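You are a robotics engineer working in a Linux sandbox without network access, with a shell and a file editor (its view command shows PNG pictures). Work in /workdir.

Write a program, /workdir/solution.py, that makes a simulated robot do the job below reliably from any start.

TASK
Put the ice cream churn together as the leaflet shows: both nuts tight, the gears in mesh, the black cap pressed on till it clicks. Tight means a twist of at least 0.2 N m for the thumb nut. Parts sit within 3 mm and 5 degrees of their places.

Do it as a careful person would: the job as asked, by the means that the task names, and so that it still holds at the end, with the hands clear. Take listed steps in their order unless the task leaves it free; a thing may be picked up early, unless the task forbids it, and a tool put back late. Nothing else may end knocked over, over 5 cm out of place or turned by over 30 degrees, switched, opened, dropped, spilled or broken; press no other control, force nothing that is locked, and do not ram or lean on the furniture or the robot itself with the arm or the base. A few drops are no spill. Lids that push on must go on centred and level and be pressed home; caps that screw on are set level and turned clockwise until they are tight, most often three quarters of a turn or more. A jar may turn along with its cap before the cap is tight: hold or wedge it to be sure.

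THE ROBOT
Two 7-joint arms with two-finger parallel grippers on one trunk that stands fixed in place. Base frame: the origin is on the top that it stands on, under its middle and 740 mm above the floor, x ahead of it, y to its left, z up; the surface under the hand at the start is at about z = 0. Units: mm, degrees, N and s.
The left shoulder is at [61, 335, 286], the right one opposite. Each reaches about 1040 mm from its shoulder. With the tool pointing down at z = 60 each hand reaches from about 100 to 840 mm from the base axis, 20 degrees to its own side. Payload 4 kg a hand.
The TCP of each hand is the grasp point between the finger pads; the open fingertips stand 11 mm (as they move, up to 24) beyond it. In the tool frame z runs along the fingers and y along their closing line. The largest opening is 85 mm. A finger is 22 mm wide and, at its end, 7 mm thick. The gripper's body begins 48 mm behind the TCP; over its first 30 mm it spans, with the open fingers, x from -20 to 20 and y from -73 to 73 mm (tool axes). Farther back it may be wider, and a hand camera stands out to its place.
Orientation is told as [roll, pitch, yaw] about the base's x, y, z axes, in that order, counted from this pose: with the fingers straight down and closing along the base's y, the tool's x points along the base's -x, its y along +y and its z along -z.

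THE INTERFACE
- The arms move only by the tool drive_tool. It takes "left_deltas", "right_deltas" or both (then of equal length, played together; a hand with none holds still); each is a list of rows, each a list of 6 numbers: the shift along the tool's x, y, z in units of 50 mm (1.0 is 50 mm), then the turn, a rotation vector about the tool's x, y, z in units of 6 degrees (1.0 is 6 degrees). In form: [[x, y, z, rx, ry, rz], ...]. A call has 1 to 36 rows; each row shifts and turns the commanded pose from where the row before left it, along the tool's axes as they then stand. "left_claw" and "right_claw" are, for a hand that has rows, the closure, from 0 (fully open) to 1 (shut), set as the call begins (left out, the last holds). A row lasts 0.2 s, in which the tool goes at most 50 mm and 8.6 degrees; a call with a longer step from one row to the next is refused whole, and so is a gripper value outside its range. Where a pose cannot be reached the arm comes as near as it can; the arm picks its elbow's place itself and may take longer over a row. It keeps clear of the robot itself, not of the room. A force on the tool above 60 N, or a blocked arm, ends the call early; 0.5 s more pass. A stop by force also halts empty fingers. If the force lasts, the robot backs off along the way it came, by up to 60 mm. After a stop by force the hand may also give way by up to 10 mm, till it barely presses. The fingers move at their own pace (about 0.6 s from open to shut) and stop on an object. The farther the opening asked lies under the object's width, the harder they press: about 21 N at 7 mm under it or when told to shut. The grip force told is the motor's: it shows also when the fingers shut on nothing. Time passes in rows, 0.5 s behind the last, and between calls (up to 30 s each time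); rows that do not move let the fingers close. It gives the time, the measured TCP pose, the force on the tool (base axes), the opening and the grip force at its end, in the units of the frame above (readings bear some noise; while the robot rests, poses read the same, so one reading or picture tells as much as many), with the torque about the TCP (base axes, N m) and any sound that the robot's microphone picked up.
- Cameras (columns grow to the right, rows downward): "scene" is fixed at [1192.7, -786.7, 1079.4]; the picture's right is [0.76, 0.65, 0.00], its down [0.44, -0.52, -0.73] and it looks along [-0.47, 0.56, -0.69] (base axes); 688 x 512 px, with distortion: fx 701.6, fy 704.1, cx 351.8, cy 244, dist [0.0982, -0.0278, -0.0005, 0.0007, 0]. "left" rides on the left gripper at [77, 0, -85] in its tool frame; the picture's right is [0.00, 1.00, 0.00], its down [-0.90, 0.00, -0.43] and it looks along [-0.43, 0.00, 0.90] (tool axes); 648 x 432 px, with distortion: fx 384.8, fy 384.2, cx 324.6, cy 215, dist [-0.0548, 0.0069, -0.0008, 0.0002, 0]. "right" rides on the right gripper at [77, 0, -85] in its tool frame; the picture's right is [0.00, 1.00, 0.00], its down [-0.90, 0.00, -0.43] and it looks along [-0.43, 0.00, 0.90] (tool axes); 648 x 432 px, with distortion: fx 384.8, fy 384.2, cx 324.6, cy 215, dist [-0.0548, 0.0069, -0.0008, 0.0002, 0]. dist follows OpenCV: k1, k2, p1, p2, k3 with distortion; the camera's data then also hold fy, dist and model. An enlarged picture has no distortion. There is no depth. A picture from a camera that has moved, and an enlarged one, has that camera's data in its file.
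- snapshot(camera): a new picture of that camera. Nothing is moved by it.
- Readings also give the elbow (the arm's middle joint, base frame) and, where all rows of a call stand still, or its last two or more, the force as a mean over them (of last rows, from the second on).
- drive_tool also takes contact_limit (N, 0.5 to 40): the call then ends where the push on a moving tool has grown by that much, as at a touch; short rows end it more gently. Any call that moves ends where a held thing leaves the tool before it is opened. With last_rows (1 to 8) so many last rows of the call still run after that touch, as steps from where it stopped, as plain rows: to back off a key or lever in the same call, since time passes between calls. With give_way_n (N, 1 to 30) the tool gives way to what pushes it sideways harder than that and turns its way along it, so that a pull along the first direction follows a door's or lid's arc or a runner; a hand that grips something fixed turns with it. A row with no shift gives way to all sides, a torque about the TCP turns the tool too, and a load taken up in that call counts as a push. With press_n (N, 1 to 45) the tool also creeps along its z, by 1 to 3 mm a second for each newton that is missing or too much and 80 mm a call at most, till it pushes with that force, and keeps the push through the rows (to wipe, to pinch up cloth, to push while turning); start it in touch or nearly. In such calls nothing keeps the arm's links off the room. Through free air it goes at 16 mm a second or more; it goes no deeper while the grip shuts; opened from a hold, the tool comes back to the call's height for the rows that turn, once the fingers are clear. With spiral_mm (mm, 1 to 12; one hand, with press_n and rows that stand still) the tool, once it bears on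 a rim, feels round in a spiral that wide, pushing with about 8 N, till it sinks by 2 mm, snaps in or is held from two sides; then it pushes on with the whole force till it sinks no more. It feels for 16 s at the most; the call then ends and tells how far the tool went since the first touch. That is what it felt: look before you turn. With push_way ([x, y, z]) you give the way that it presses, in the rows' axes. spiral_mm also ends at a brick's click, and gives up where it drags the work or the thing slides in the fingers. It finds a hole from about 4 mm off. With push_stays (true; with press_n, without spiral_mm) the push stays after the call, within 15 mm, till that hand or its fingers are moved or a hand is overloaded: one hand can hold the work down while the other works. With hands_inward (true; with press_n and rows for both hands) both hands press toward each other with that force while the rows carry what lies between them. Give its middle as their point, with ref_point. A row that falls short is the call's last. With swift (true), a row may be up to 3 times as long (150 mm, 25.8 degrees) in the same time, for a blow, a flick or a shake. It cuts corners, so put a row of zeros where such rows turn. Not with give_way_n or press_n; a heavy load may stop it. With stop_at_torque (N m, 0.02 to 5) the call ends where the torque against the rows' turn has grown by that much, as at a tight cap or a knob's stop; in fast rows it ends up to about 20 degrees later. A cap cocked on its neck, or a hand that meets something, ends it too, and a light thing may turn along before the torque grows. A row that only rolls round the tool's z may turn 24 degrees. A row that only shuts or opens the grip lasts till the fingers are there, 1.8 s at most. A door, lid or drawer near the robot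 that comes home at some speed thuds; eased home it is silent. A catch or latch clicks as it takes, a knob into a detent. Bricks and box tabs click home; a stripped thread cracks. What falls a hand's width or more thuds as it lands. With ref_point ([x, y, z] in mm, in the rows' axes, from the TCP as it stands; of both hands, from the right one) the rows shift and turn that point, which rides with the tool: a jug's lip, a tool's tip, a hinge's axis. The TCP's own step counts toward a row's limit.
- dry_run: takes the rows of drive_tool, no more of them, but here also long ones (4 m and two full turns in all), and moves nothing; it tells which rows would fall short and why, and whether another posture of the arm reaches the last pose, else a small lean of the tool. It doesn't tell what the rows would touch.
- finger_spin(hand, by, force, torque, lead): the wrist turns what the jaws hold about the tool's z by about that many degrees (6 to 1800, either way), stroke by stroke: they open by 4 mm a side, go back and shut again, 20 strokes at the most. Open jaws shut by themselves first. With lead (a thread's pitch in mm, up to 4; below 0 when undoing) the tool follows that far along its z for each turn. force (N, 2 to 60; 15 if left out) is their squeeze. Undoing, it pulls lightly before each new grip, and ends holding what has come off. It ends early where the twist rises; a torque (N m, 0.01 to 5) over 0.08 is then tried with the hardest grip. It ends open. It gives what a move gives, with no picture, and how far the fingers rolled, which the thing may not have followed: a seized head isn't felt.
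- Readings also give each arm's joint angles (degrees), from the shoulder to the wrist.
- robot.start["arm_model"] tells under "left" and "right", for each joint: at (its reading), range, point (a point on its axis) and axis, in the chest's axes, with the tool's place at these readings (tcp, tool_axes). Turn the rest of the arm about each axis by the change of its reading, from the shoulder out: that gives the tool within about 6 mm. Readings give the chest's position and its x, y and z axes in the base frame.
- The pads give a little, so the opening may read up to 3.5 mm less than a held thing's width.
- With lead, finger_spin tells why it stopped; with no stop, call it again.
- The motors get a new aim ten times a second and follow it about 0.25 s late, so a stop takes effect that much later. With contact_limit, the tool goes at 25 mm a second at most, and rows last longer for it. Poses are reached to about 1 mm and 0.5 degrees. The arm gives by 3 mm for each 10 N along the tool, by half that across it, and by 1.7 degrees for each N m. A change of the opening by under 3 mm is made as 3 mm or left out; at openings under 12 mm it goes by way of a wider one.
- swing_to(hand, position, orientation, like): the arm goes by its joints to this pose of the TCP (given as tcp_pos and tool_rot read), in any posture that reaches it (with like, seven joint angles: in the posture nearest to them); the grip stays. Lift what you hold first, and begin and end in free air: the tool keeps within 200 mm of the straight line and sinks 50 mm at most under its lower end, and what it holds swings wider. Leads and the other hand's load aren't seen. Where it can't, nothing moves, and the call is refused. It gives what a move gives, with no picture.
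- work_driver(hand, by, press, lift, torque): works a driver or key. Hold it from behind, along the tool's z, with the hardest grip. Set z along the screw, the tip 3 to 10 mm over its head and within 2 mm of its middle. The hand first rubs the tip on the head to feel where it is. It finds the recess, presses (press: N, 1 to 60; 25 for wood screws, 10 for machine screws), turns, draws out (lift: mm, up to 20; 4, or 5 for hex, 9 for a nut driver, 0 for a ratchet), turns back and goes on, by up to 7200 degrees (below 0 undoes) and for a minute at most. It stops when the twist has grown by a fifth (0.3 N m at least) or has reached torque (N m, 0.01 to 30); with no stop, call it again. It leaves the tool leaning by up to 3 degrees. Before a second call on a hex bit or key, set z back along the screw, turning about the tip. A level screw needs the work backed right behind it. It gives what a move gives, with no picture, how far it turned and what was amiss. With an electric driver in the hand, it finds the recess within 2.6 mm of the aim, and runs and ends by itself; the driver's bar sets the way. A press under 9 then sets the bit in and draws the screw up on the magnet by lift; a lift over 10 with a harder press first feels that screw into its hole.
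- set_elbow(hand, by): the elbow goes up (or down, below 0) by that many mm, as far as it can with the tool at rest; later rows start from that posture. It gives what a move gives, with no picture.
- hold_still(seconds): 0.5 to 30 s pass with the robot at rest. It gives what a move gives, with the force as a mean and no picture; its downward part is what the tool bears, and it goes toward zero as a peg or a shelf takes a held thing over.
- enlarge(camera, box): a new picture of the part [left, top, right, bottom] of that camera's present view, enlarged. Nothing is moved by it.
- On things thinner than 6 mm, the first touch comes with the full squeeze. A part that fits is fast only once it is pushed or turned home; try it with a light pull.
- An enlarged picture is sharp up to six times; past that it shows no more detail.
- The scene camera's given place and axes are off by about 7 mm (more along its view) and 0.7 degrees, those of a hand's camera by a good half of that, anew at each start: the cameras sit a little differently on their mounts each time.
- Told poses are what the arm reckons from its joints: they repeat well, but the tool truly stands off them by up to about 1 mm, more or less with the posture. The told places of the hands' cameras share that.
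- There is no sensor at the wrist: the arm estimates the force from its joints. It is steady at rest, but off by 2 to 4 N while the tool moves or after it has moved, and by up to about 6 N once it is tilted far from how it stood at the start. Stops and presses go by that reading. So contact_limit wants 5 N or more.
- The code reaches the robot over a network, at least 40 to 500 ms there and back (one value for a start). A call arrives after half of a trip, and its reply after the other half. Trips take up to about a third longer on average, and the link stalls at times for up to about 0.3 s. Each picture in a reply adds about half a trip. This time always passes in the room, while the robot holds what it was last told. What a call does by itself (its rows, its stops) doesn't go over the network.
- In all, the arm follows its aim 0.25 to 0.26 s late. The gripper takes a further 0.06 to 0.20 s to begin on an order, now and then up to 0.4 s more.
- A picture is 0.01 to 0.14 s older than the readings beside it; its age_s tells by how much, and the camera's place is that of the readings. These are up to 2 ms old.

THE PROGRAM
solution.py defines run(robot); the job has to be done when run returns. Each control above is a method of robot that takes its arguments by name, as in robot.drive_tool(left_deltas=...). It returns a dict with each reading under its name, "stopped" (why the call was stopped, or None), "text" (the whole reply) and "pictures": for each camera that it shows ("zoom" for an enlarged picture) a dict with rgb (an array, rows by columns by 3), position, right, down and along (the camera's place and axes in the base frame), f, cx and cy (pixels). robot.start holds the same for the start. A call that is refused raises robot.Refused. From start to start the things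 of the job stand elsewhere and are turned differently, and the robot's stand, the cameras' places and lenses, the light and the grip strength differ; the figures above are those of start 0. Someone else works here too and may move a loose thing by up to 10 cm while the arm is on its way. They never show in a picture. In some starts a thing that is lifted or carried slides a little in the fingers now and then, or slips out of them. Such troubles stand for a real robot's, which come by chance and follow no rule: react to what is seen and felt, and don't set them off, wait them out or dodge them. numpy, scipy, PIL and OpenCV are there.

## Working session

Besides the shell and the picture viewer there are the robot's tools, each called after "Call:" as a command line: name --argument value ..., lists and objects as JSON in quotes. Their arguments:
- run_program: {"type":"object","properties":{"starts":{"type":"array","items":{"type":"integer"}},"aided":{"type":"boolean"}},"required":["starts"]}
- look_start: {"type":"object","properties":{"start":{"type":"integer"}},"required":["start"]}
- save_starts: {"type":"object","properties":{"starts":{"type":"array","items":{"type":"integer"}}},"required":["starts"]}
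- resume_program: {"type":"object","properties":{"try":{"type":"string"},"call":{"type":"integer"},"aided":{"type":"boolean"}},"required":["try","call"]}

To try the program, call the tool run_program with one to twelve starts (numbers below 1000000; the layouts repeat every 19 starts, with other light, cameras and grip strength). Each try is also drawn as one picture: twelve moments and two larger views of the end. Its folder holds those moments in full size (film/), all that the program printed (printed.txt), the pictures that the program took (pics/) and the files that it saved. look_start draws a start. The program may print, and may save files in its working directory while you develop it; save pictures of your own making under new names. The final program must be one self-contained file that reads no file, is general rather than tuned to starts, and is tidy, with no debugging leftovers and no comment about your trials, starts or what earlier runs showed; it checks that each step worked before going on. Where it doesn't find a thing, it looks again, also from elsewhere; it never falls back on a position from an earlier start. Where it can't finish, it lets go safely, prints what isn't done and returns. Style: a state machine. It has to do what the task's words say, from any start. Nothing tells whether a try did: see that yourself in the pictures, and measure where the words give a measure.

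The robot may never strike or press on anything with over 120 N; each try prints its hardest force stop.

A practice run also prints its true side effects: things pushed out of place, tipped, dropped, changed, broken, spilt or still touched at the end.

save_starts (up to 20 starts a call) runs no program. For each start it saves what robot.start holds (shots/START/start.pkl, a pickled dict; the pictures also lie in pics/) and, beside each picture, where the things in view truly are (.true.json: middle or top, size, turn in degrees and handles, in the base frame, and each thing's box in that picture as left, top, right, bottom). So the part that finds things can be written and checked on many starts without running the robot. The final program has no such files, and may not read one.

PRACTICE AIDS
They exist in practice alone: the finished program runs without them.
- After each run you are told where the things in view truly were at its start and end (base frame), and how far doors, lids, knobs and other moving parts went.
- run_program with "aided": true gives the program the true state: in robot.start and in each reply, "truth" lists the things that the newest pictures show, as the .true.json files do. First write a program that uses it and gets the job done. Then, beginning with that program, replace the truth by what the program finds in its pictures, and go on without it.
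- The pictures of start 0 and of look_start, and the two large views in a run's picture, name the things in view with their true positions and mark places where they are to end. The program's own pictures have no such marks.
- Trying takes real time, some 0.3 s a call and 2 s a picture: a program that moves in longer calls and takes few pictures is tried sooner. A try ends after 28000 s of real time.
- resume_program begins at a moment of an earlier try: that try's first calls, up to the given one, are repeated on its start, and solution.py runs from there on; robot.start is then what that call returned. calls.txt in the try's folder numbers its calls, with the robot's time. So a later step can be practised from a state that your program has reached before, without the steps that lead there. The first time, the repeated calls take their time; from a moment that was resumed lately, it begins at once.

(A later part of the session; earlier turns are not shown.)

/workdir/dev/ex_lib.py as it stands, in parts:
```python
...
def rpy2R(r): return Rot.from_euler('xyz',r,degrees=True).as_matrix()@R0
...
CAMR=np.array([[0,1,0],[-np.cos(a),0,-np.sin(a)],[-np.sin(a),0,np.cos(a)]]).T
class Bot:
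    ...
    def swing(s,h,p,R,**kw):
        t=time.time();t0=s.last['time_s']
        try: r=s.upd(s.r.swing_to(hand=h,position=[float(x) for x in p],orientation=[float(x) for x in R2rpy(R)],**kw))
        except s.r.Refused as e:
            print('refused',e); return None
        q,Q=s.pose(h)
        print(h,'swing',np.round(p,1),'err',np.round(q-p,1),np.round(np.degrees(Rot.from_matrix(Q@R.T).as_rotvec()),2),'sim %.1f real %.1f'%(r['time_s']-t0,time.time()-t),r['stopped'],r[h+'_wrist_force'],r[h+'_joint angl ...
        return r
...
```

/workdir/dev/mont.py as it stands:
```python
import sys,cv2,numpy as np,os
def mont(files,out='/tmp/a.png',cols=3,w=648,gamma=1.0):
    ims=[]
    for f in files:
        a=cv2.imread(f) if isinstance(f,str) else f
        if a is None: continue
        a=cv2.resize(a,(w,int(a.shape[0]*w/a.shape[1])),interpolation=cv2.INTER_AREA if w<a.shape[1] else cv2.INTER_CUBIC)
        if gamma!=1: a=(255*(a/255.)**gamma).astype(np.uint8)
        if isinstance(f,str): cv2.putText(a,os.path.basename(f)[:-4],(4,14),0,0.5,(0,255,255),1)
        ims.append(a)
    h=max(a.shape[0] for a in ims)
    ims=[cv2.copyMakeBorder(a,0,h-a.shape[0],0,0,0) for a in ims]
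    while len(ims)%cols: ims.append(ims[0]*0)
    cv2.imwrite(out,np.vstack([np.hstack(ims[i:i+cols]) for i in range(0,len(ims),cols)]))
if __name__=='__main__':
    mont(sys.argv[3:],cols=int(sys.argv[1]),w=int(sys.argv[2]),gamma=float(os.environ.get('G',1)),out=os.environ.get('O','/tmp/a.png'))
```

View /tmp/a.png

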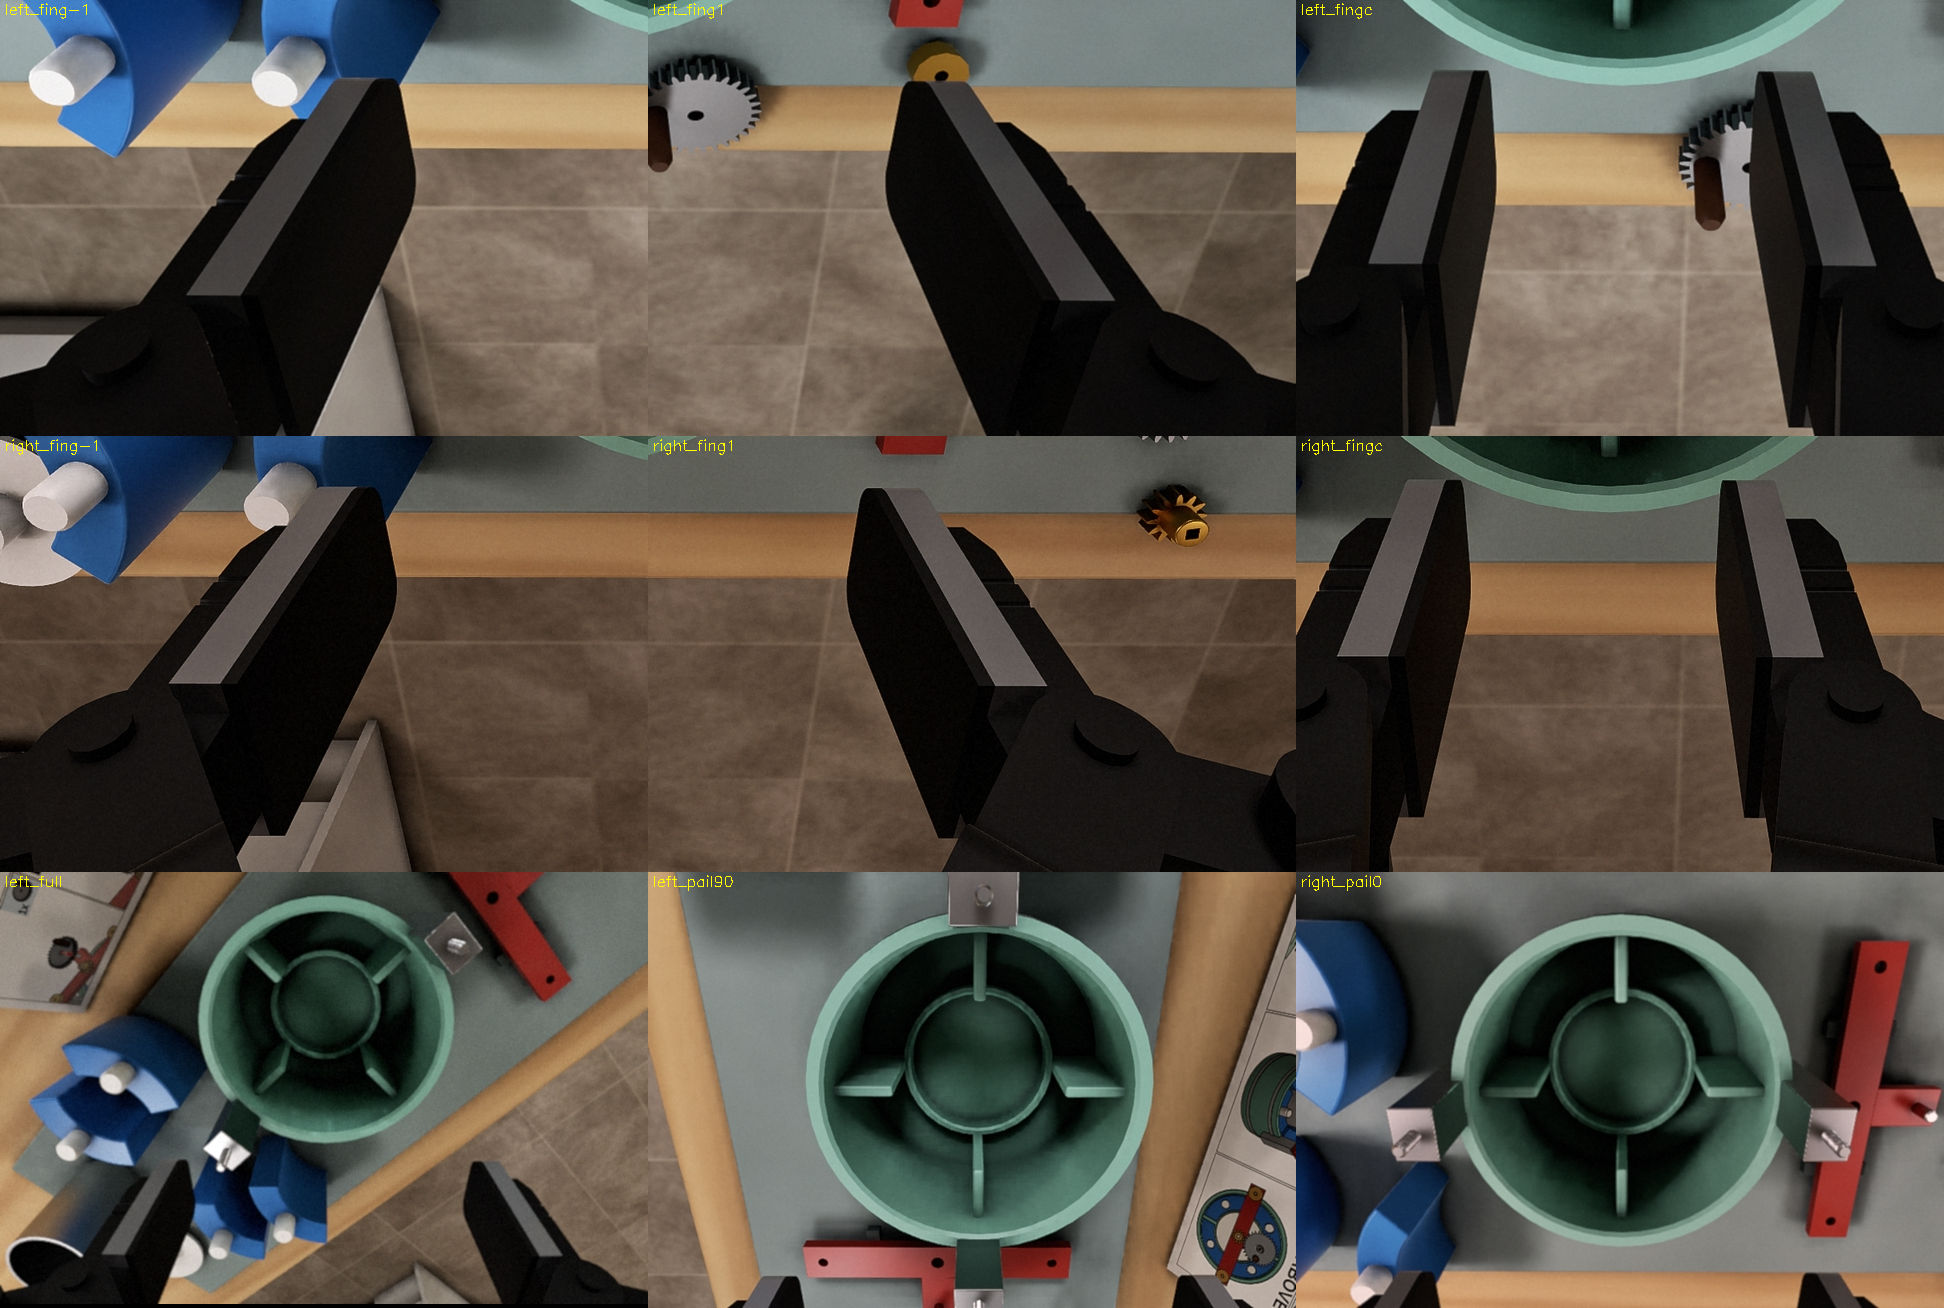

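```bash
mkdir -p /workdir/dev/src; cd /workdir/dev; cat > src/a_geometry.py <<'EOF'
"""Assembles the ice cream churn as its leaflet shows. Units: mm, degrees, N."""
import itertools

import cv2
import numpy as np
from scipy.spatial import cKDTree
from scipy.spatial.transform import Rotation

# ---------------------------------------------------------------- geometry

X, Y, Z = np.eye(3)


def unit(v):
    v = np.asarray(v, float)
    return v / max(np.linalg.norm(v), 1e-12)


def turn(axis, degrees):
    return cv2.Rodrigues(unit(axis) * np.radians(degrees))[0]


def turn_vector(rotation):
    """The rotation vector of a rotation matrix, in degrees."""
    return Rotation.from_matrix(rotation).as_rotvec(degrees=True)


def angle_between(a, b):
    return float(np.degrees(np.arccos(np.clip(unit(a) @ unit(b), -1, 1))))


def turn_onto(a, b):
    """The smallest rotation that takes direction a to direction b."""
    axis = np.cross(a, b)
    if np.linalg.norm(axis) < 1e-9:
        axis = np.cross(a, X if abs(unit(a)[0]) < 0.9 else Y)
    return turn(axis, angle_between(a, b))


def pose(position=(0, 0, 0), rotation=np.eye(3)):
    result = np.eye(4)
    result[:3, :3] = rotation
    result[:3, 3] = position
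    return result


def upright(position, yaw=0.0):
    return pose(position, turn(Z, yaw))


def inverse(frame):
    return pose(-frame[:3, :3].T @ frame[:3, 3], frame[:3, :3].T)


def transform(frame, points):
    return np.asarray(points, float) @ frame[:3, :3].T + frame[:3, 3]


def shifted(frame, offset):
    """The frame moved by an offset given in base axes."""
    return pose(frame[:3, 3] + offset, frame[:3, :3])


def yaw_of(frame):
    return float(np.degrees(np.arctan2(frame[1, 0], frame[0, 0])))


def tilt_of(frame):
    return angle_between(frame[:3, 2], Z)


def wrap(degrees, period=360.0):
    return (degrees + period / 2) % period - period / 2


def heading(degrees):
    return np.array([np.cos(np.radians(degrees)), np.sin(np.radians(degrees)), 0.0])


def gap(a, b):
    return float(np.linalg.norm(a[:3, 3] - b[:3, 3]))


def blend(a, b, share):
    """The pose that lies this share of the straight way from a to b."""
    vector = turn_vector(a[:3, :3].T @ b[:3, :3]) * share
    return pose(a[:3, 3] + (b[:3, 3] - a[:3, 3]) * share, a[:3, :3] @ turn(vector, np.linalg.norm(vector)))


def circle(radius, count, phase=0.0, centre=(0, 0)):
    angles = np.radians(phase) + np.arange(count) * 2 * np.pi / count
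    return np.column_stack([np.cos(angles), np.sin(angles)]) * radius + centre


class Shape:
    """A rigid thing as a mesh. It gives the edges that a camera sees and a cloud of surface points."""

    def __init__(self, spacing):
        self.spacing = spacing
        self.vertices, self.faces, self.lines = [], [], []

    def solid(self, vertices, faces, crease=25.0, drawn=True):
        """Adds faces that run anticlockwise seen from outside. Edges bent more than crease show as lines."""
        vertices = np.asarray(vertices, float)
        first = len(self.vertices)
        self.vertices += list(vertices)
        open_sides = {}
        for face in faces:
            corners = vertices[face]
            normal = unit(np.cross(corners - corners[0], np.roll(corners, -1, 0) - corners[0]).sum(0))
            self.faces += [(first + face[0], first + a, first + b) for a, b in zip(face[1:], face[2:])]
            for a, b in zip(face, face[1:] + face[:1]):
                other = open_sides.pop((b, a), None)
                if other is None:
                    open_sides[a, b] = normal
                elif drawn and other @ normal < 0.99999:
                    self.lines.append((first + a, first + b, normal, other, angle_between(normal, other) > crease))
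        return self

    def lathe(self, profile, count=48, centre=(0, 0), **options):
        """A body of revolution; the (radius, z) profile runs outward along the bottom, then up."""
        vertices, rings = [], []
        for radius, z in profile:
            points = circle(radius, count if radius else 1, 0, centre)
            rings.append([len(vertices) + i % len(points) for i in range(count)])
            vertices += [(x, y, z) for x, y in points]
        faces = [list(dict.fromkeys([low[i - 1], low[i], high[i], high[i - 1]]))
                 for low, high in zip(rings, rings[1:]) for i in range(count)]
        return self.solid(vertices, faces, **options)

    def prism(self, outline, bottom, top, strip=False, frame=np.eye(4), **options):
        """An upright prism. Its ends are fans round the middle, or strips for a bent outline."""
        count = len(outline)
        middle = np.mean(outline, 0)
        vertices = [(x, y, z) for z in (bottom, top) for x, y in [*outline, middle]]
        up = count + 1
        faces = [[i, (i + 1) % count, up + (i + 1) % count, up + i] for i in range(count)]
        if strip:
            ends = [[i, i + 1, count - 2 - i, count - 1 - i] for i in range(count // 2 - 1)]
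        else:
            ends = [[i, (i + 1) % count, count] for i in range(count)]
        faces += [end[::-1] for end in ends] + [[up + i for i in end] for end in ends]
        return self.solid(transform(frame, vertices), faces, **options)

    def box(self, low, high, **options):
        outline = [(low[0], low[1]), (high[0], low[1]), (high[0], high[1]), (low[0], high[1])]
        return self.prism(outline, low[2], high[2], **options)

    def mark(self, points, normal, closed=True):
        """A line on a face, such as the rim of a hole."""
        first, count = len(self.vertices), len(points)
        self.vertices += list(np.asarray(points, float))
        normal = unit(normal)
        self.lines += [(first + i, first + (i + 1) % count, normal, normal, True) for i in range(count - 1 + closed)]
        return self

    def hole(self, outline, z, facing=1):
        return self.mark([(x, y, z) for x, y in outline], Z * facing)

    def done(self):
        self.vertices = np.array(self.vertices)
        self.triangles = self.vertices[np.array(self.faces)]
        ends = np.array([line[:2] for line in self.lines])
        lengths = np.linalg.norm(self.vertices[ends[:, 1]] - self.vertices[ends[:, 0]], axis=1)
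        counts = np.maximum(1, np.round(lengths / self.spacing)).astype(int)
        index = np.repeat(np.arange(len(ends)), counts)
        self.ends = ends[index]
        self.shares = np.concatenate([(np.arange(n) + 0.5) / n for n in counts])[:, None]
        start, end = self.vertices[self.ends[:, 0]], self.vertices[self.ends[:, 1]]
        self.points = start + (end - start) * self.shares
        self.steps = (end - start) / counts[index, None]
        self.sides = np.array([line[2:4] for line in self.lines])[index]
        self.creased = np.array([line[4] for line in self.lines])[index]
        self.middle = (self.vertices.min(0) + self.vertices.max(0)) / 2
        self.radius = float(np.linalg.norm(self.vertices - self.middle, axis=1).max())
        self.cloud = self._surface_points(float(np.clip(self.radius / 14, 2.0, 9.0)))
        return self

    def _surface_points(self, pitch):
        random = np.random.default_rng(0)
        a, b, c = self.triangles.transpose(1, 0, 2)
        areas = np.linalg.norm(np.cross(b - a, c - a), axis=1) / 2
        index = random.choice(len(a), int(4 * areas.sum() / pitch ** 2), p=areas / areas.sum())
        weights = random.dirichlet(np.ones(3), len(index))
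        points = np.vstack([self.vertices, self.points, np.einsum("nk,nkj->nj", weights, self.triangles[index])])
        return points[np.unique(np.floor(points / pitch), axis=0, return_index=True)[1]]

    def contour(self, eye):
        """Indices of the edge points that face an eye given in the shape's own frame."""
        facing = np.einsum("nkj,nj->nk", self.sides, eye - self.points) > 0
        return np.flatnonzero(np.where(self.creased, facing[:, 0] | facing[:, 1], facing[:, 0] != facing[:, 1]))

EOF
cat > src/c_vision.py <<'EOF'

# ---------------------------------------------------------------- pictures and edge fitting


def hidden(points, triangles, slack=0.4):
    """Which points lie behind a triangle; both are given in the camera's frame."""
    a, b, c = triangles.transpose(1, 0, 2)
    normals = np.cross(b - a, c - a)
    offsets = (normals * a).sum(1)
    front = offsets < 0
    a, b, c, normals, offsets = a[front], b[front], c[front], normals[front], offsets[front]
    rays = (points * (1 - slack / np.linalg.norm(points, axis=1))[:, None]).astype(np.float32)
    result = rays @ normals.T.astype(np.float32) < offsets - 0.03 * np.linalg.norm(normals, axis=1)
    for u, v in ((a, b), (b, c), (c, a)):
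        result &= rays @ np.cross(u, v).T.astype(np.float32) <= 0
    return result.any(1)


class View:
    """An undistorted picture, with the camera's pose and the things known to stand in its way."""

    def __init__(self, picture, correction=np.eye(4), blockers=()):
        self.rgb, self.focal = picture["rgb"], float(picture["f"])
        self.centre = np.array([picture["cx"], picture["cy"]], float)
        self.size = np.array(self.rgb.shape[1::-1])
        if picture.get("dist") is not None:
            lens = np.array([[self.focal, 0, self.centre[0]], [0, picture["fy"], self.centre[1]], [0, 0, 1]])
            ideal = lens.copy()
            ideal[1, 1] = self.focal
            maps = cv2.initUndistortRectifyMap(lens, np.array(picture["dist"], float), None, ideal,
                                               tuple(int(n) for n in self.size), cv2.CV_32FC1)
            self.rgb = cv2.remap(self.rgb, *maps, cv2.INTER_CUBIC, borderMode=cv2.BORDER_REPLICATE)
        axes = Rotation.from_matrix(np.column_stack([picture["right"], picture["down"], picture["along"]]))
        self.told = pose(picture["position"], axes.as_matrix())
        self.blockers = list(blockers)
        self.correct(correction)
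        tone = cv2.GaussianBlur((self.rgb.astype(np.float32) / 255 + 0.02) ** 0.8 * 255, (0, 0), 0.9)
        self.slopes = [cv2.Sobel(tone, cv2.CV_32F, dx, 1 - dx, scale=1 / 8) for dx in (1, 0)]
        self.grain = float(np.percentile(np.linalg.norm(self.slopes[0], axis=2)[::4, ::4], 35))
        self._maps = {}

    def correct(self, correction):
        self.frame = self.told @ correction
        self.from_base = inverse(self.frame)
        self.eye = self.frame[:3, 3]

    def pixels(self, camera_points):
        return camera_points[..., :2] / np.maximum(camera_points[..., 2:], 1.0) * self.focal + self.centre

    def project(self, points):
        return self.pixels(transform(self.from_base, points))

    def inside(self, pixels, margin=2):
        return np.all((pixels >= margin) & (pixels <= self.size - 1 - margin), axis=-1)

    def at_height(self, pixels, z):
        """Where the rays through these pixels meet the level z."""
        flat = (np.asarray(pixels, float) - self.centre) / self.focal
        rays = np.concatenate([flat, np.ones(flat.shape[:-1] + (1,))], -1) @ self.frame[:3, :3].T
        return self.eye + rays * ((z - self.eye[2]) / np.minimum(rays[..., 2:], -1e-3))

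    def blocked(self, camera_points, others=()):
        result = np.zeros(len(camera_points), bool)
        for shape, frame in [*self.blockers, *others]:
            placed = self.from_base @ frame
            middle = transform(placed, shape.middle)
            rays = camera_points / np.linalg.norm(camera_points, axis=1)[:, None]
            near = np.linalg.norm(np.cross(rays, middle), axis=1) < shape.radius
            if near.any():
                result[near] |= hidden(camera_points[near], transform(placed, shape.triangles))
        return result

    def edges(self, shape, frame, others=()):
        """Indices of the shape's edge points that this view shows."""
        placed = self.from_base @ frame
        index = shape.contour(inverse(placed)[:3, 3])
        points = transform(placed, shape.points[index])
        keep = (points[:, 2] > 20) & self.inside(self.pixels(points), 3)
        index, points = index[keep], points[keep]
        return index[~self.blocked(points, [(shape, frame), *others])]

    def trace(self, shape, frame, index):
        """For edge points: their place in the camera's frame, pixel, normal and length in the picture."""
        placed = self.from_base @ frame
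        points = transform(placed, shape.points[index])
        pixels = self.pixels(points)
        along = self.pixels(points + shape.steps[index] @ placed[:3, :3].T) - pixels
        lengths = np.linalg.norm(along, axis=1) + 1e-9
        return points, pixels, along[:, ::-1] * (1, -1) / lengths[:, None], lengths

    def _saturate(self, slope):
        return slope ** 2 / (slope ** 2 + (1.5 + 2.5 * self.grain) ** 2)

    def nearest_edges(self, pixels, normals, reach):
        """For each pixel, the offset along its normal to the likeliest edge, and that edge's clearness."""
        offsets = np.arange(-int(reach) - 2, int(reach) + 3, dtype=np.float32)
        probes = (pixels[:, None] + normals[:, None] * offsets[:, None]).astype(np.float32)
        gx, gy = (cv2.remap(slope, probes[..., 0], probes[..., 1], cv2.INTER_LINEAR) for slope in self.slopes)
        nx, ny = normals.T.astype(np.float32)[:, :, None, None]
        across = np.linalg.norm(gx * nx + gy * ny, axis=2)
        along = np.linalg.norm(gx * ny - gy * nx, axis=2)
        before, here, after = across[:, :-2], across[:, 1:-1], across[:, 2:]
        clear = self._saturate(np.maximum(here - 1.5 * along[:, 1:-1], 0)) * ((here >= before) & (here > after))
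        best = np.argmax(clear * here ** 0.25 * np.exp(-(offsets[1:-1] / (reach + 0.5)) ** 2), axis=1)
        rows = np.arange(len(best))
        before, here, after = before[rows, best], here[rows, best], after[rows, best]
        fraction = 0.5 * (before - after) / np.minimum(before - 2 * here + after, -1e-6)
        return offsets[1:-1][best] + np.clip(fraction, -0.5, 0.5), clear[rows, best]

    def edge_maps(self, reach):
        """For eight directions of the normal: how clear and near an edge is at each pixel."""
        if reach not in self._maps:
            gx, gy = self.slopes
            kernel = cv2.getStructuringElement(cv2.MORPH_ELLIPSE, (2 * int(reach * 0.6) + 1,) * 2)
            maps = []
            for angle in np.arange(8) * np.pi / 8:
                nx, ny = float(np.cos(angle)), float(np.sin(angle))
                slope = np.linalg.norm(gx * nx + gy * ny, axis=2) - np.linalg.norm(gx * ny - gy * nx, axis=2)
                clear = cv2.dilate(self._saturate(np.maximum(slope, 0) * 0.7), kernel)
                clear = cv2.GaussianBlur(clear, (0, 0), reach * 0.45)
                maps.append(clear - 0.5 * cv2.blur(clear, (8 * reach + 1,) * 2))
            self._maps[reach] = np.array(maps)
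        return self._maps[reach]


def nudged(frame, centre, step):
    """The frame after a small shift and a small turn (radians) about a centre."""
    rotation = cv2.Rodrigues(np.asarray(step[3:], float))[0]
    return pose(rotation @ (frame[:3, 3] - centre) + centre + step[:3], rotation @ frame[:3, :3])


def edge_rows(view, shape, frame, index, reach):
    """Matches edge points to the picture: their places, pixel gradients (base frame), misses and weights."""
    points, pixels, normals, lengths = view.trace(shape, frame, index)
    misses, clear = view.nearest_edges(pixels, normals, reach)
    depth = points[:, 2:]
    gradients = np.column_stack([normals, -(normals * points[:, :2] / depth).sum(1)]) * view.focal / depth
    weights = clear * np.minimum(lengths, 12) / 12
    return transform(view.frame, points), gradients @ view.frame[:3, :3].T, misses, weights


def robust_step(jacobian, misses, weights, reach, stiffness, pull):
    """A Gauss-Newton step that discounts outliers; the prior's stiffness pulls the step toward pull."""
    step, scale = np.zeros(jacobian.shape[1]), max(0.35 * reach, 0.6)
    for _ in range(4):
        trust = weights / (1 + ((misses - jacobian @ step) / scale) ** 2) ** 2 / scale ** 2
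        normal = jacobian.T @ (jacobian * trust[:, None]) + stiffness
        step = np.linalg.solve(normal, jacobian.T @ (trust * misses) + stiffness @ pull)
    return step


def fit(shape, frame, views, reaches, shift=(20, 20, 20), swivel=(20, 20, 20), prior=None):
    """Refines a pose on the pictures' edges.

    The reaches are search distances in mm, coarse to fine. shift (mm) and swivel (degrees) tell how far
    the pose may stray from the prior along and about the base axes."""
    prior = frame if prior is None else prior
    stiffness = np.diag(1 / np.concatenate([shift, np.radians(swivel)]) ** 2)
    for reach in reaches:
        indices = [view.edges(shape, frame) for view in views]
        for _ in range(2):
            centre = transform(frame, shape.middle)
            rows = []
            for view, index in zip(views, indices):
                if len(index):
                    pixel_reach = np.clip(reach * view.focal / np.linalg.norm(centre - view.eye), 1.5, 45)
                    points, gradients, misses, weights = edge_rows(view, shape, frame, index, pixel_reach)
                    jacobian = np.hstack([gradients, np.cross(points - centre, gradients)])
                    scale = max(0.35 * pixel_reach, 0.6)
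                    rows.append((jacobian / scale, misses / scale, weights))
            if not rows:
                return frame
            pull = np.concatenate([transform(prior, shape.middle) - centre,
                                   np.radians(turn_vector(prior[:3, :3] @ frame[:3, :3].T))])
            step = robust_step(*(np.concatenate(part) for part in zip(*rows)), 1 / 0.35, stiffness, pull)
            frame = nudged(frame, centre, step)
    return frame


def agreement(shape, frame, views, tolerance=0.25):
    """The share of the shape's visible edges that the pictures confirm, and their length in mm."""
    confirmed = total = 0.0
    for view in views:
        index = view.edges(shape, frame)
        if len(index):
            points, pixels, normals, lengths = view.trace(shape, frame, index)
            scale = view.focal / np.median(points[:, 2])
            allowed = max(tolerance * scale, 1.0)
            misses, clear = view.nearest_edges(pixels, normals, 1.5 * allowed)
            confirmed += (lengths * clear * np.exp(-0.5 * (misses / allowed) ** 2)).sum() / scale
            total += lengths.sum() / scale
    return confirmed / max(total, 1e-9), confirmed

EOF
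python3 - <<'EOF'
import pickle,numpy as np,sys
sys.path.insert(0,'.')
from ex_lib import *
for h in ('left','right'):
    P=[];M=[]
    for i in range(19):
        d=pickle.load(open(f'../shots/{i}/start.pkl','rb')); p=d['pictures'][h]
        R=rpy2R(d[h+'_tool_rot']); P.append(R.T@(p['position']-d[h+'_tcp_pos'])); M.append(R.T@np.array([p['right'],p['down'],p['along']]).T)
        if h=='left': print(p['f'],p['fy'],p['cx'],p['cy'],p['dist'],np.round(P[-1],1),np.round(Rot.from_matrix(CAMR.T@M[-1]).as_rotvec(degrees=True),2))
    print(np.mean(P,0),np.std(P,0),np.mean(M,0))
EOF
```

```text
384.8 384.2 324.6 215.0 [-0.0548  0.0069 -0.0008  0.0002  0.    ] [ 76.8   0.8 -85.2] [-0.02 -0.08 -0.07]
384.8 384.2 324.6 215.0 [-0.0548  0.0069 -0.0008  0.0002  0.    ] [ 77.7   0.3 -85.2] [ 0.   -0.01  0.07]
384.8 384.2 324.6 215.0 [-0.0548  0.0069 -0.0008  0.0002  0.    ] [ 76.7  -0.6 -85.3] [0.04 0.04 0.09]
384.8 384.2 324.6 215.0 [-0.0548  0.0069 -0.0008  0.0002  0.    ] [ 76.2   0.3 -85.3] [ 0.03 -0.08  0.02]
384.8 384.2 324.6 215.0 [-0.0548  0.0069 -0.0008  0.0002  0.    ] [ 76.6  -0.7 -84.7] [ 0.1  -0.02 -0.04]
384.8 384.2 324.6 215.0 [-0.0548  0.0069 -0.0008  0.0002  0.    ] [ 76.2  -0.8 -85.2] [ 0.05  0.01 -0.02]
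384.8 384.2 324.6 215.0 [-0.0548  0.0069 -0.0008  0.0002  0.    ] [ 76.3   0.2 -85. ] [ 0.09 -0.07  0.03]
384.8 384.2 324.6 215.0 [-0.0548  0.0069 -0.0008  0.0002  0.    ] [ 77.1  -0.8 -85.2] [ 0.11  0.09 -0.04]
384.8 384.2 324.6 215.0 [-0.0548  0.0069 -0.0008  0.0002  0.    ] [ 76.6   0.4 -85. ] [-0.   -0.01 -0.04]
384.8 384.2 324.6 215.0 [-0.0548  0.0069 -0.0008  0.0002  0.    ] [ 75.9   0.3 -85.2] [ 0.02 -0.07 -0.12]
384.8 384.2 324.6 215.0 [-0.0548  0.0069 -0.0008  0.0002  0.    ] [ 76.8   0.6 -85.3] [-0.01  0.07  0.06]
384.8 384.2 324.6 215.0 [-0.0548  0.0069 -0.0008  0.0002  0.    ] [ 77.2   0.7 -85.3] [ 0.07 -0.05  0.02]
384.8 384.2 324.6 215.0 [-0.0548  0.0069 -0.0008  0.0002  0.    ] [ 77.6  -0.6 -85.1] [ 0.03 -0.02  0.02]
384.8 384.2 324.6 215.0 [-0.0548  0.0069 -0.0008  0.0002  0.    ] [ 76.8   0.5 -85.3] [-0.01  0.06  0.02]
384.8 384.2 324.6 215.0 [-0.0548  0.0069 -0.0008  0.0002  0.    ] [ 77.2   0.6 -84.8] [-0.13 -0.01 -0.02]
384.8 384.2 324.6 215.0 [-0.0548  0.0069 -0.0008  0.0002  0.    ] [ 76.6  -0.6 -85.6] [ 0.06  0.   -0.01]
384.8 384.2 324.6 215.0 [-0.0548  0.0069 -0.0008  0.0002  0.    ] [ 76.7   0.5 -85.2] [-0.06  0.08 -0.02]
384.8 384.2 324.6 215.0 [-0.0548  0.0069 -0.0008  0.0002  0.    ] [ 77.6   0.4 -85. ] [ 0.04  0.09 -0.03]
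384.8 384.2 324.6 215.0 [-0.0548  0.0069 -0.0008  0.0002  0.    ] [ 77.6  -0.  -84.8] [-0.12 -0.09  0.08]
[ 7.68452486e+01  7.84027004e-02 -8.51459801e+01] [0.51695921 0.55481585 0.20699733] [[-3.85855732e-05 -9.02692839e-01 -4.30280122e-01]
 [ 1.00000037e+00 -1.41673915e-06 -5.41380727e-05]
 [ 5.56035907e-05 -4.30280359e-01  9.02688070e-01]]
[ 77.05806997  -0.13485232 -84.2934263 ] [0.7406988  0.8117518  0.14529631] [[-8.74142843e-05 -9.02569689e-01 -4.30565493e-01]
 [ 1.00000055e+00 -1.85662918e-04  1.62516966e-04]
 [-2.08245324e-04 -4.30565971e-01  9.02569421e-01]]
```

```bash
cd /workdir/dev; python3 - <<'EOF'
import pickle,numpy as np,sys,glob
sys.path.insert(0,'.')
from ex_lib import *
for f in sorted(glob.glob('../runs/004_start0/*.pkl'))+sorted(glob.glob('../runs/003_start4/*.pkl')):
    p=pickle.load(open(f,'rb')); R=p['R']
    print(f[8:],p['cam'],np.round(R.T@(p['position']-p['tcp']),1),np.round(Rot.from_matrix(CAMR.T@R.T@np.array([p['right'],p['down'],p['along']]).T).as_rotvec(degrees=True),2),p['f'])
EOF
```

```text
004_start0/left_fing-1.pkl left [ 77.1   1.  -85.9] [-0.13 -0.16 -0.12] 868.4
004_start0/left_fing1.pkl left [ 77.3   1.1 -86. ] [-0.13 -0.16 -0.12] 870.2
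004_start0/left_fingc.pkl left [ 77.2   1.  -85.1] [-0.01 -0.05 -0.08] 970.4
004_start0/left_full.pkl left [ 77.1   1.  -85.9] [-0.13 -0.16 -0.12] 384.8
004_start0/left_pail0.pkl left [ 77.1   1.  -85.8] [-0.09 -0.13 -0.12] 521.1
004_start0/left_pail180.pkl left [ 76.9  -0.3 -85. ] [ 0.   -0.06  0.11] 521.0
004_start0/left_pail270.pkl left [ 77.6  -0.6 -85. ] [-0.08 -0.   -0.11] 523.5
004_start0/left_pail90.pkl left [ 76.3   0.3 -84.7] [ 0.07 -0.08  0.1 ] 524.7
004_start0/right_fing-1.pkl right [ 77.7  -0.6 -84.1] [-0.01 -0.13  0.02] 868.4
004_start0/right_fing1.pkl right [ 77.7  -0.6 -84.1] [-0.01 -0.13  0.02] 870.2
004_start0/right_fingc.pkl right [ 77.6  -0.7 -84.6] [ 0.02 -0.06 -0.06] 970.4
004_start0/right_full.pkl right [ 77.7  -0.6 -84.1] [-0.01 -0.12  0.02] 384.8
004_start0/right_pail0.pkl right [ 77.7  -0.6 -84.1] [-0.01 -0.12  0.01] 523.4
004_start0/right_pail180.pkl right [ 77.6   0.4 -84.2] [ 0.08 -0.02  0.02] 519.8
004_start0/right_pail270.pkl right [ 76.2  -0.2 -84.3] [-0.1  -0.08  0.1 ] 523.3
004_start0/right_pail90.pkl right [ 77.5   0.7 -84.4] [ 0.09 -0.01  0.01] 519.8
003_start4/blk0.pkl right [ 76.4   0.3 -84.2] [0.01 0.04 0.06] 899.1
003_start4/blk1.pkl right [ 76.2   0.3 -84. ] [ 0.17 -0.05  0.18] 917.7
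003_start4/blk2.pkl right [ 76.3  -0.9 -84.8] [ 0.02  0.14 -0.04] 914.3
003_start4/bridge0.pkl left [ 76.9  -1.4 -84.8] [0.13 0.07 0.02] 571.0
003_start4/bridge1.pkl left [ 77.1  -0.5 -84.9] [0.07 0.03 0.05] 575.4
003_start4/bridgez.pkl left [ 76.9  -0.6 -84.9] [0.1  0.03 0.05] 1622.0
003_start4/can0.pkl right [ 76.2   0.6 -84.3] [0.1  0.02 0.02] 852.9
003_start4/can1.pkl right [ 76.    0.7 -84.7] [ 0.18 -0.12 -0.08] 751.5
003_start4/can2.pkl right [ 75.8   0.1 -84.3] [ 0.17 -0.    0.13] 749.1
003_start4/cap0.pkl left [ 76.3  -0.7 -85.1] [0.27 0.01 0.07] 2489.1
003_start4/cap1.pkl left [ 76.2  -0.7 -84.7] [0.07 0.01 0.02] 2163.3
003_start4/crank0.pkl left [ 76.8  -0.9 -84.9] [ 0.07 -0.04  0.  ] 2147.4
003_start4/crank1.pkl left [ 76.5  -0.7 -84.9] [ 0.13 -0.02 -0.02] 1613.2
003_start4/floor0.pkl left [ 77.1  -0.4 -85.5] [ 0.11 -0.25  0.01] 1477.2
003_start4/gear0.pkl left [ 76.6  -0.9 -85.1] [ 0.11  0.02 -0.03] 2323.1
003_start4/gear1.pkl left [ 76.1  -0.3 -85.2] [ 0.14 -0.03 -0.01] 2164.9
003_start4/lid0.pkl right [ 76.2  -0.1 -83.9] [0.11 0.01 0.09] 1035.3
003_start4/lid1.pkl right [ 76.1   0.7 -84.5] [ 0.05 -0.02  0.01] 1009.5
003_start4/lid2.pkl right [ 76.5   0.8 -84.2] [ 0.13 -0.07 -0.01] 1021.9
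003_start4/nut0.pkl left [ 76.6  -0.5 -84.9] [0.09 0.07 0.05] 2862.1
003_start4/nut1.pkl left [ 76.8  -0.4 -85.1] [ 0.08  0.01 -0.07] 2145.8
003_start4/nutb0.pkl left [ 76.5  -0.7 -85.1] [ 0.08 -0.07 -0.04] 2409.1
003_start4/nutb1.pkl left [ 77.6  -0.8 -84.6] [0.12 0.01 0.03] 2145.8
003_start4/pad0.pkl left [ 76.5  -0.6 -84.4] [ 0.06 -0.1  -0.02] 708.9
003_start4/pad1.pkl left [ 76.   -0.5 -85.3] [ 0.2  -0.05 -0.08] 708.9
003_start4/padfoot.pkl left [ 75.7  -0.5 -85.4] [ 0.26 -0.09 -0.1 ] 2644.4
003_start4/padtop.pkl left [ 75.8  -0.5 -85.5] [ 0.24 -0.08 -0.09] 2279.6
003_start4/pail0.pkl left [ 76.6  -0.3 -85. ] [ 0.03 -0.    0.01] 680.8
003_start4/pail1.pkl left [ 77.1  -0.4 -85.5] [ 0.07 -0.24  0.02] 654.2
003_start4/stud0.pkl left [ 77.1  -0.4 -85.6] [ 0.1  -0.26  0.  ] 1956.4
```

```bash
cd /workdir/dev; cat > dims.py <<'EOF'
import pickle,glob,sys,os
exec(open('/workdir/dev/src/a_geometry.py').read()); exec(open('/workdir/dev/src/c_vision.py').read())
from mont import mont
np.set_printoptions(suppress=True,precision=2,linewidth=200)
R0=np.diag([-1.,1,-1]); a_=np.radians(25.5)
MOUNT=pose([77,0,-85.],np.array([[0,1,0],[-np.cos(a_),0,-np.sin(a_)],[-np.sin(a_),0,np.cos(a_)]]).T)
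def load(f,usetcp=False):
    p=pickle.load(open(f+'.pkl','rb')); p['rgb']=cv2.imread(f+'.png')[:,:,::-1].copy(); v=View(p); v.name=f; v.p=p
    if usetcp: v.told=pose(p['tcp'],p['R'])@MOUNT; v.correct(np.eye(4))
    return v
def draw(v,items,scale=1):
    im=cv2.resize(v.rgb[:,:,::-1],None,fx=scale,fy=scale,interpolation=cv2.INTER_CUBIC)
    im=(255*(im/255.)**0.8).astype(np.uint8)
    for sh,fr in items:
        idx=v.edges(sh,fr)
        if len(idx)==0: continue
        px=v.trace(sh,fr,idx)[1]
        for q in px: cv2.circle(im,(int((q[0]+.5)*scale*16-8),int((q[1]+.5)*scale*16-8)),14,(255,0,255),-1,cv2.LINE_AA,4)
    return im
def bundle(builders,P,free,obs,poses,cals,reaches,posesig=None,viewsig=0.0,calsig=(3,0.4)):
    """obs: (view, calkey, modelname, posekey or None (=tool frame)).  joint fit of dims, poses, mounts, per-view offsets"""
    pk=list(poses); ck=list(cals); vk=list({id(o[0]):o[0] for o in obs}.values())
    for v in vk:
        if not hasattr(v,'own'): v.own=np.zeros(6)
    n0=len(free); n1=n0+6*len(pk); n2=n1+6*len(ck); n=n2+6*len(vk)
    def cal(x): return pose(x[:3],cv2.Rodrigues(x[3:])[0])
    for reach in reaches:
        shapes={k:b(P) for k,b in builders.items()}
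        dv={k:[] for k in builders}
        for k,b in builders.items():
            for f in free:
                s2=b({**P,f:P[f]+0.01},raw=True); dv[k].append((np.array(s2.vertices)-shapes[k].vertices)/0.01)
        J=[];M=[];W=[]
        for v,c,k,p in obs:
            sh=shapes[k]
            if p is None: v.correct(cal(cals[c])); fr=v.told@inverse(MOUNT)
            else: v.correct(cal(cals[c])@cal(v.own)); fr=poses[p]
            idx=v.edges(sh,fr)
            if len(idx)==0: continue
            pr=np.clip(reach*v.focal/np.linalg.norm(transform(fr,sh.middle)-v.eye),1.5,45); sc=max(.35*pr,.6)
            pts,g,m,w=edge_rows(v,sh,fr,idx,pr)
            j=np.zeros((len(idx),n)); gl=g@fr[:3,:3]
            for i in range(n0):
                d=dv[k][i]; e=sh.ends[idx]; t=sh.shares[idx]
                j[:,i]=(gl*(d[e[:,0]]*(1-t)+d[e[:,1]]*t)).sum(1)
            gc=g@v.frame[:3,:3]; pc=transform(v.from_base,pts); jc=-np.hstack([gc,np.cross(pc,gc)])
            i=n1+6*ck.index(c); j[:,i:i+6]=jc
            if p is not None:
                i=n0+6*pk.index(p); j[:,i:i+6]=np.hstack([g,np.cross(pts-fr[:3,3],g)])
                i=n2+6*[id(x) for x in vk].index(id(v)); j[:,i:i+6]=jc
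            J.append(j/sc);M.append(m/sc);W.append(w)
        sig=np.concatenate([np.full(n0,3.)]+[np.array((posesig or {}).get(p,[10,10,10,.001,.001,.1])) for p in pk]+[[calsig[0]]*3+[np.radians(calsig[1])]*3]*len(ck)+[[max(viewsig,1e-3)]*3+[max(viewsig,1e-3)/400]*3]*len(vk))
        pull=np.zeros(n); pull[n1:n2]=-np.concatenate([cals[c] for c in ck]); pull[n2:]=-np.concatenate([v.own for v in vk])
        J,M,W=np.vstack(J),np.concatenate(M),np.concatenate(W)
        st=robust_step(J,M,W,1/.35,np.diag(1/sig**2),pull)
        for i,f in enumerate(free): P[f]+=st[i]
        for i,p in enumerate(pk): poses[p]=nudged(poses[p],poses[p][:3,3],st[n0+6*i:n0+6*i+6])
        for i,c in enumerate(ck): cals[c]=cals[c]+st[n1+6*i:n1+6*i+6]
        for i,v in enumerate(vk): v.own=v.own+st[n2+6*i:n2+6*i+6]
    print({f:round(float(P[f]),2) for f in free}); print('med miss',np.median(np.abs(M[W>0.3*W.max()])))
    for c in ck: print('cal',c,cals[c][:3],np.degrees(cals[c][3:]))
    for p in pk: print('pose',p,poses[p][:3,3],round(yaw_of(poses[p]),2),round(tilt_of(poses[p]),2))
    shapes={k:b(P) for k,b in builders.items()}
    ims=[]
    for v,c,k,p in obs:
        if p is None: v.correct(cal(cals[c])); fr=v.told@inverse(MOUNT)
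        else: v.correct(cal(cals[c])@cal(v.own)); fr=poses[p]
        ims.append(draw(v,[(shapes[k],fr)],1.5))
    return ims
def fin(s,raw): return s if raw else s.done()
def pail(P,raw=False):
    s=Shape(3.)
    s.lathe([(0,0),(P['R'],0),(P['R'],P['H']),(P['r']+P['ch'],P['H']),(P['r'],P['H']-P['chz']),(P['r'],P['floor']),(P['ro'],P['floor']),(P['ro'],P['rh']),(P['ri']+P['rc'],P['rh']),(P['ri'],P['rh']-P['rcz']),(P['ri'],P['floor']),(0,P['floor'])],64,crease=15)
    for k in range(4): s.box((P['rib0'],-P['ribw'],P['floor']),(P['r'],P['ribw'],P['ribh']),frame=upright((0,0,0),90*k))
    for k in (0,180):
        s.box((P['p0'],-P['pw'],60),(P['p1'],P['pw'],P['ph']),frame=upright((0,0,0),k))
        s.lathe([(0,P['ph']),(P['sr'],P['ph']),(P['sr'],P['sh']-1.2),(P['sr']-1,P['sh']),(0,P['sh'])],16,centre=(P['sx']*(1 if k else -1),0))
    return fin(s,raw)
PAIL=dict(R=84,H=100,r=77,ch=2,chz=3,floor=5,ro=46,rh=20,ri=43,rc=1,rcz=2,rib0=47,ribw=2,ribh=70,p0=78,p1=98,pw=11,ph=150,sr=3,sh=168,sx=88)
EOF
cat > d1.py <<'EOF'
from dims import *
P=dict(PAIL)
vs=[load('../runs/004_start16/'+n) for n in ['left_pail0','left_pail90','left_pail180','left_pail270']]
ims=bundle({'p':pail},P,[],[(v,'l','p','p') for v in vs],{'p':upright([500,-5,11],90)},{'l':np.zeros(6)},[4,4,3,3,2,2],posesig={'p':[.01,.01,.01,.001,.001,.001]})
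mont(ims,cols=2,w=972)
EOF
python3 d1.py
```

```text
{}
med miss 1.2380669217564275
cal l [-4.18 -2.38  1.71] [-0.06  0.31  0.53]
pose p [500.01  -4.99  11.  ] 90.03 0.43
```

View /tmp/a.png

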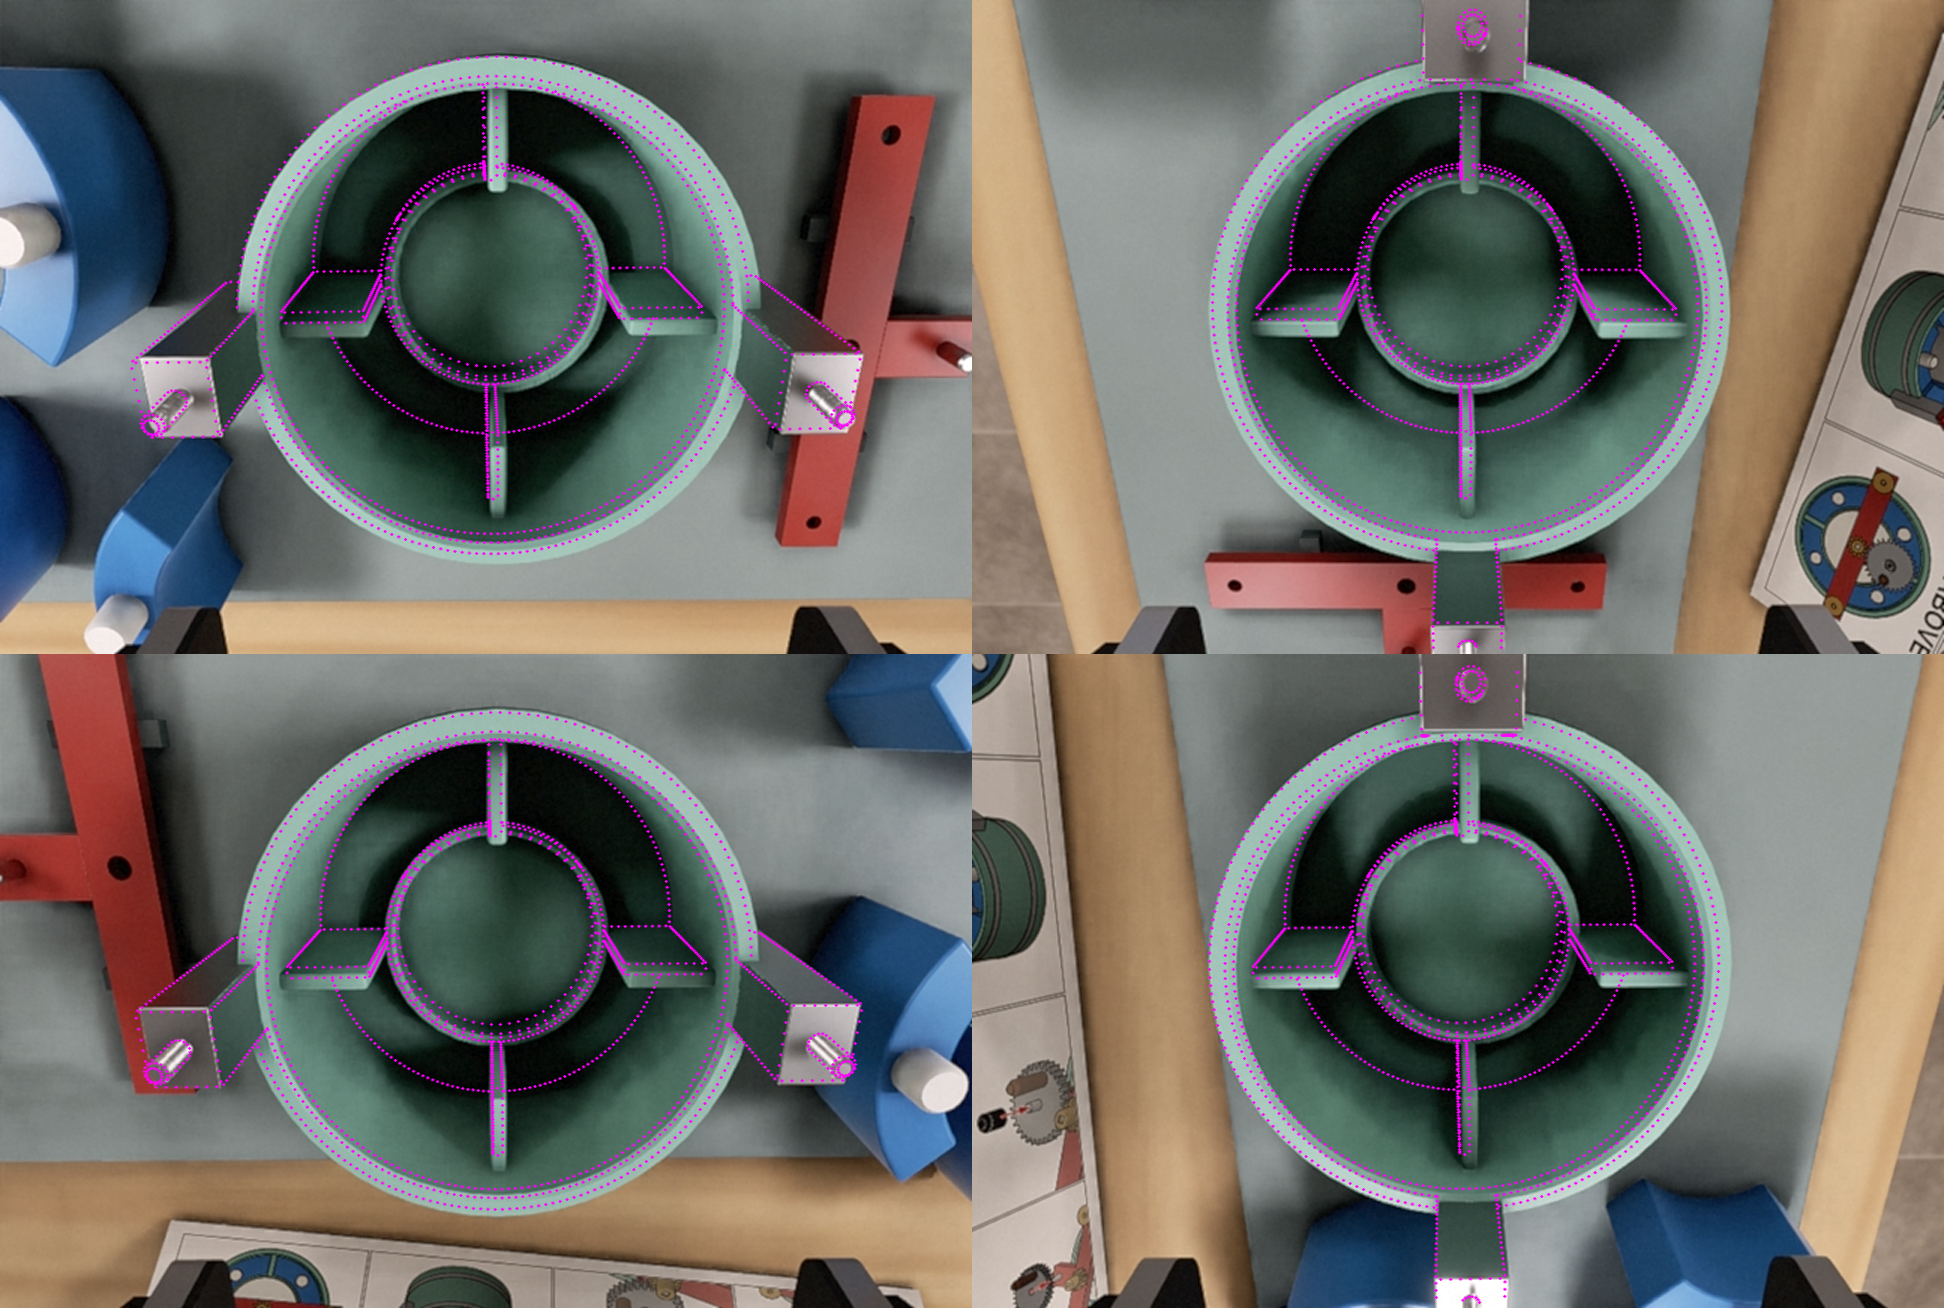

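```bash
cd /workdir/dev; cat >> dims.py <<'EOF'
def drop(w): 
    return np.sqrt(57.5**2-(37-(85.4-w)/2)**2)-44
def fingers(P,w,raw=False):
    s=Shape(1.); dz=drop(w); tip=P['tip']+dz; base=P['base']+dz; hw=P['hw']; r=P['cr']; w=w+P['dw']
    arc=[(hw-r+r*np.cos(a),tip-r+r*np.sin(a)) for a in np.radians(np.linspace(0,90,7))]
    out=[(-hw,base),(hw,base)]+arc+[(-x,z) for x,z in arc[::-1]]
    for sg in (1,-1):
        fr=pose((0,0,0),turn(Z,0 if sg<0 else 180)@turn(X,90))
        s.prism(out,w/2,w/2+P['th'],frame=fr)
        y=sg*(w/2+P['sil'])
        s.mark([(hw,y,base),(hw,y,tip-r)],X,closed=False)
    return fin(s,raw)
FING=dict(tip=11,base=-26.5,hw=11,cr=4,th=7,sil=1.5,dw=0)
EOF
cat > d1.py <<'EOF'
from dims import *
P={**PAIL,**FING}; P.update(R=84,H=105,r=76,ribh=80,ribw=2.2,rh=22,ro=46.5,ri=43,pw=11,rib0=46)
B={'p':pail,'fo':lambda P,raw=False:fingers(P,85.2,raw),'fc':lambda P,raw=False:fingers(P,34.3,raw)}
obs=[];poses={};cals={}
for st,ps in ((16,upright([500,-5,11],90)),(0,upright([500,45,11],90))):
  for h in ('left','right'):
    d=f'../runs/004_start{st}/{h}_'; k=f'{h}{st}'; cals[k]=np.zeros(6); poses[k]=ps
    obs+=[(load(d+n),k,m,None) for n,m in (('fing1','fo'),('fing-1','fo'),('fingc','fc'))]
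ims=bundle(B,P,[],obs,{},cals,[5,5,5,4,4,3,3,2,2,1,1])
mont(ims,cols=3,w=648)
EOF
python3 d1.py
```

```text
{}
med miss 0.39572751322581906
cal left16 [-1.75  1.4   6.61] [ 0.03  0.2  -0.72]
cal right16 [ 0.66 -1.05 -4.44] [ 0.44 -0.26 -0.14]
cal left0 [0.11 0.32 1.26] [ 0.28 -0.13 -0.2 ]
cal right0 [-0.56 -1.52 -6.1 ] [ 0.31  0.24 -0.02]
```

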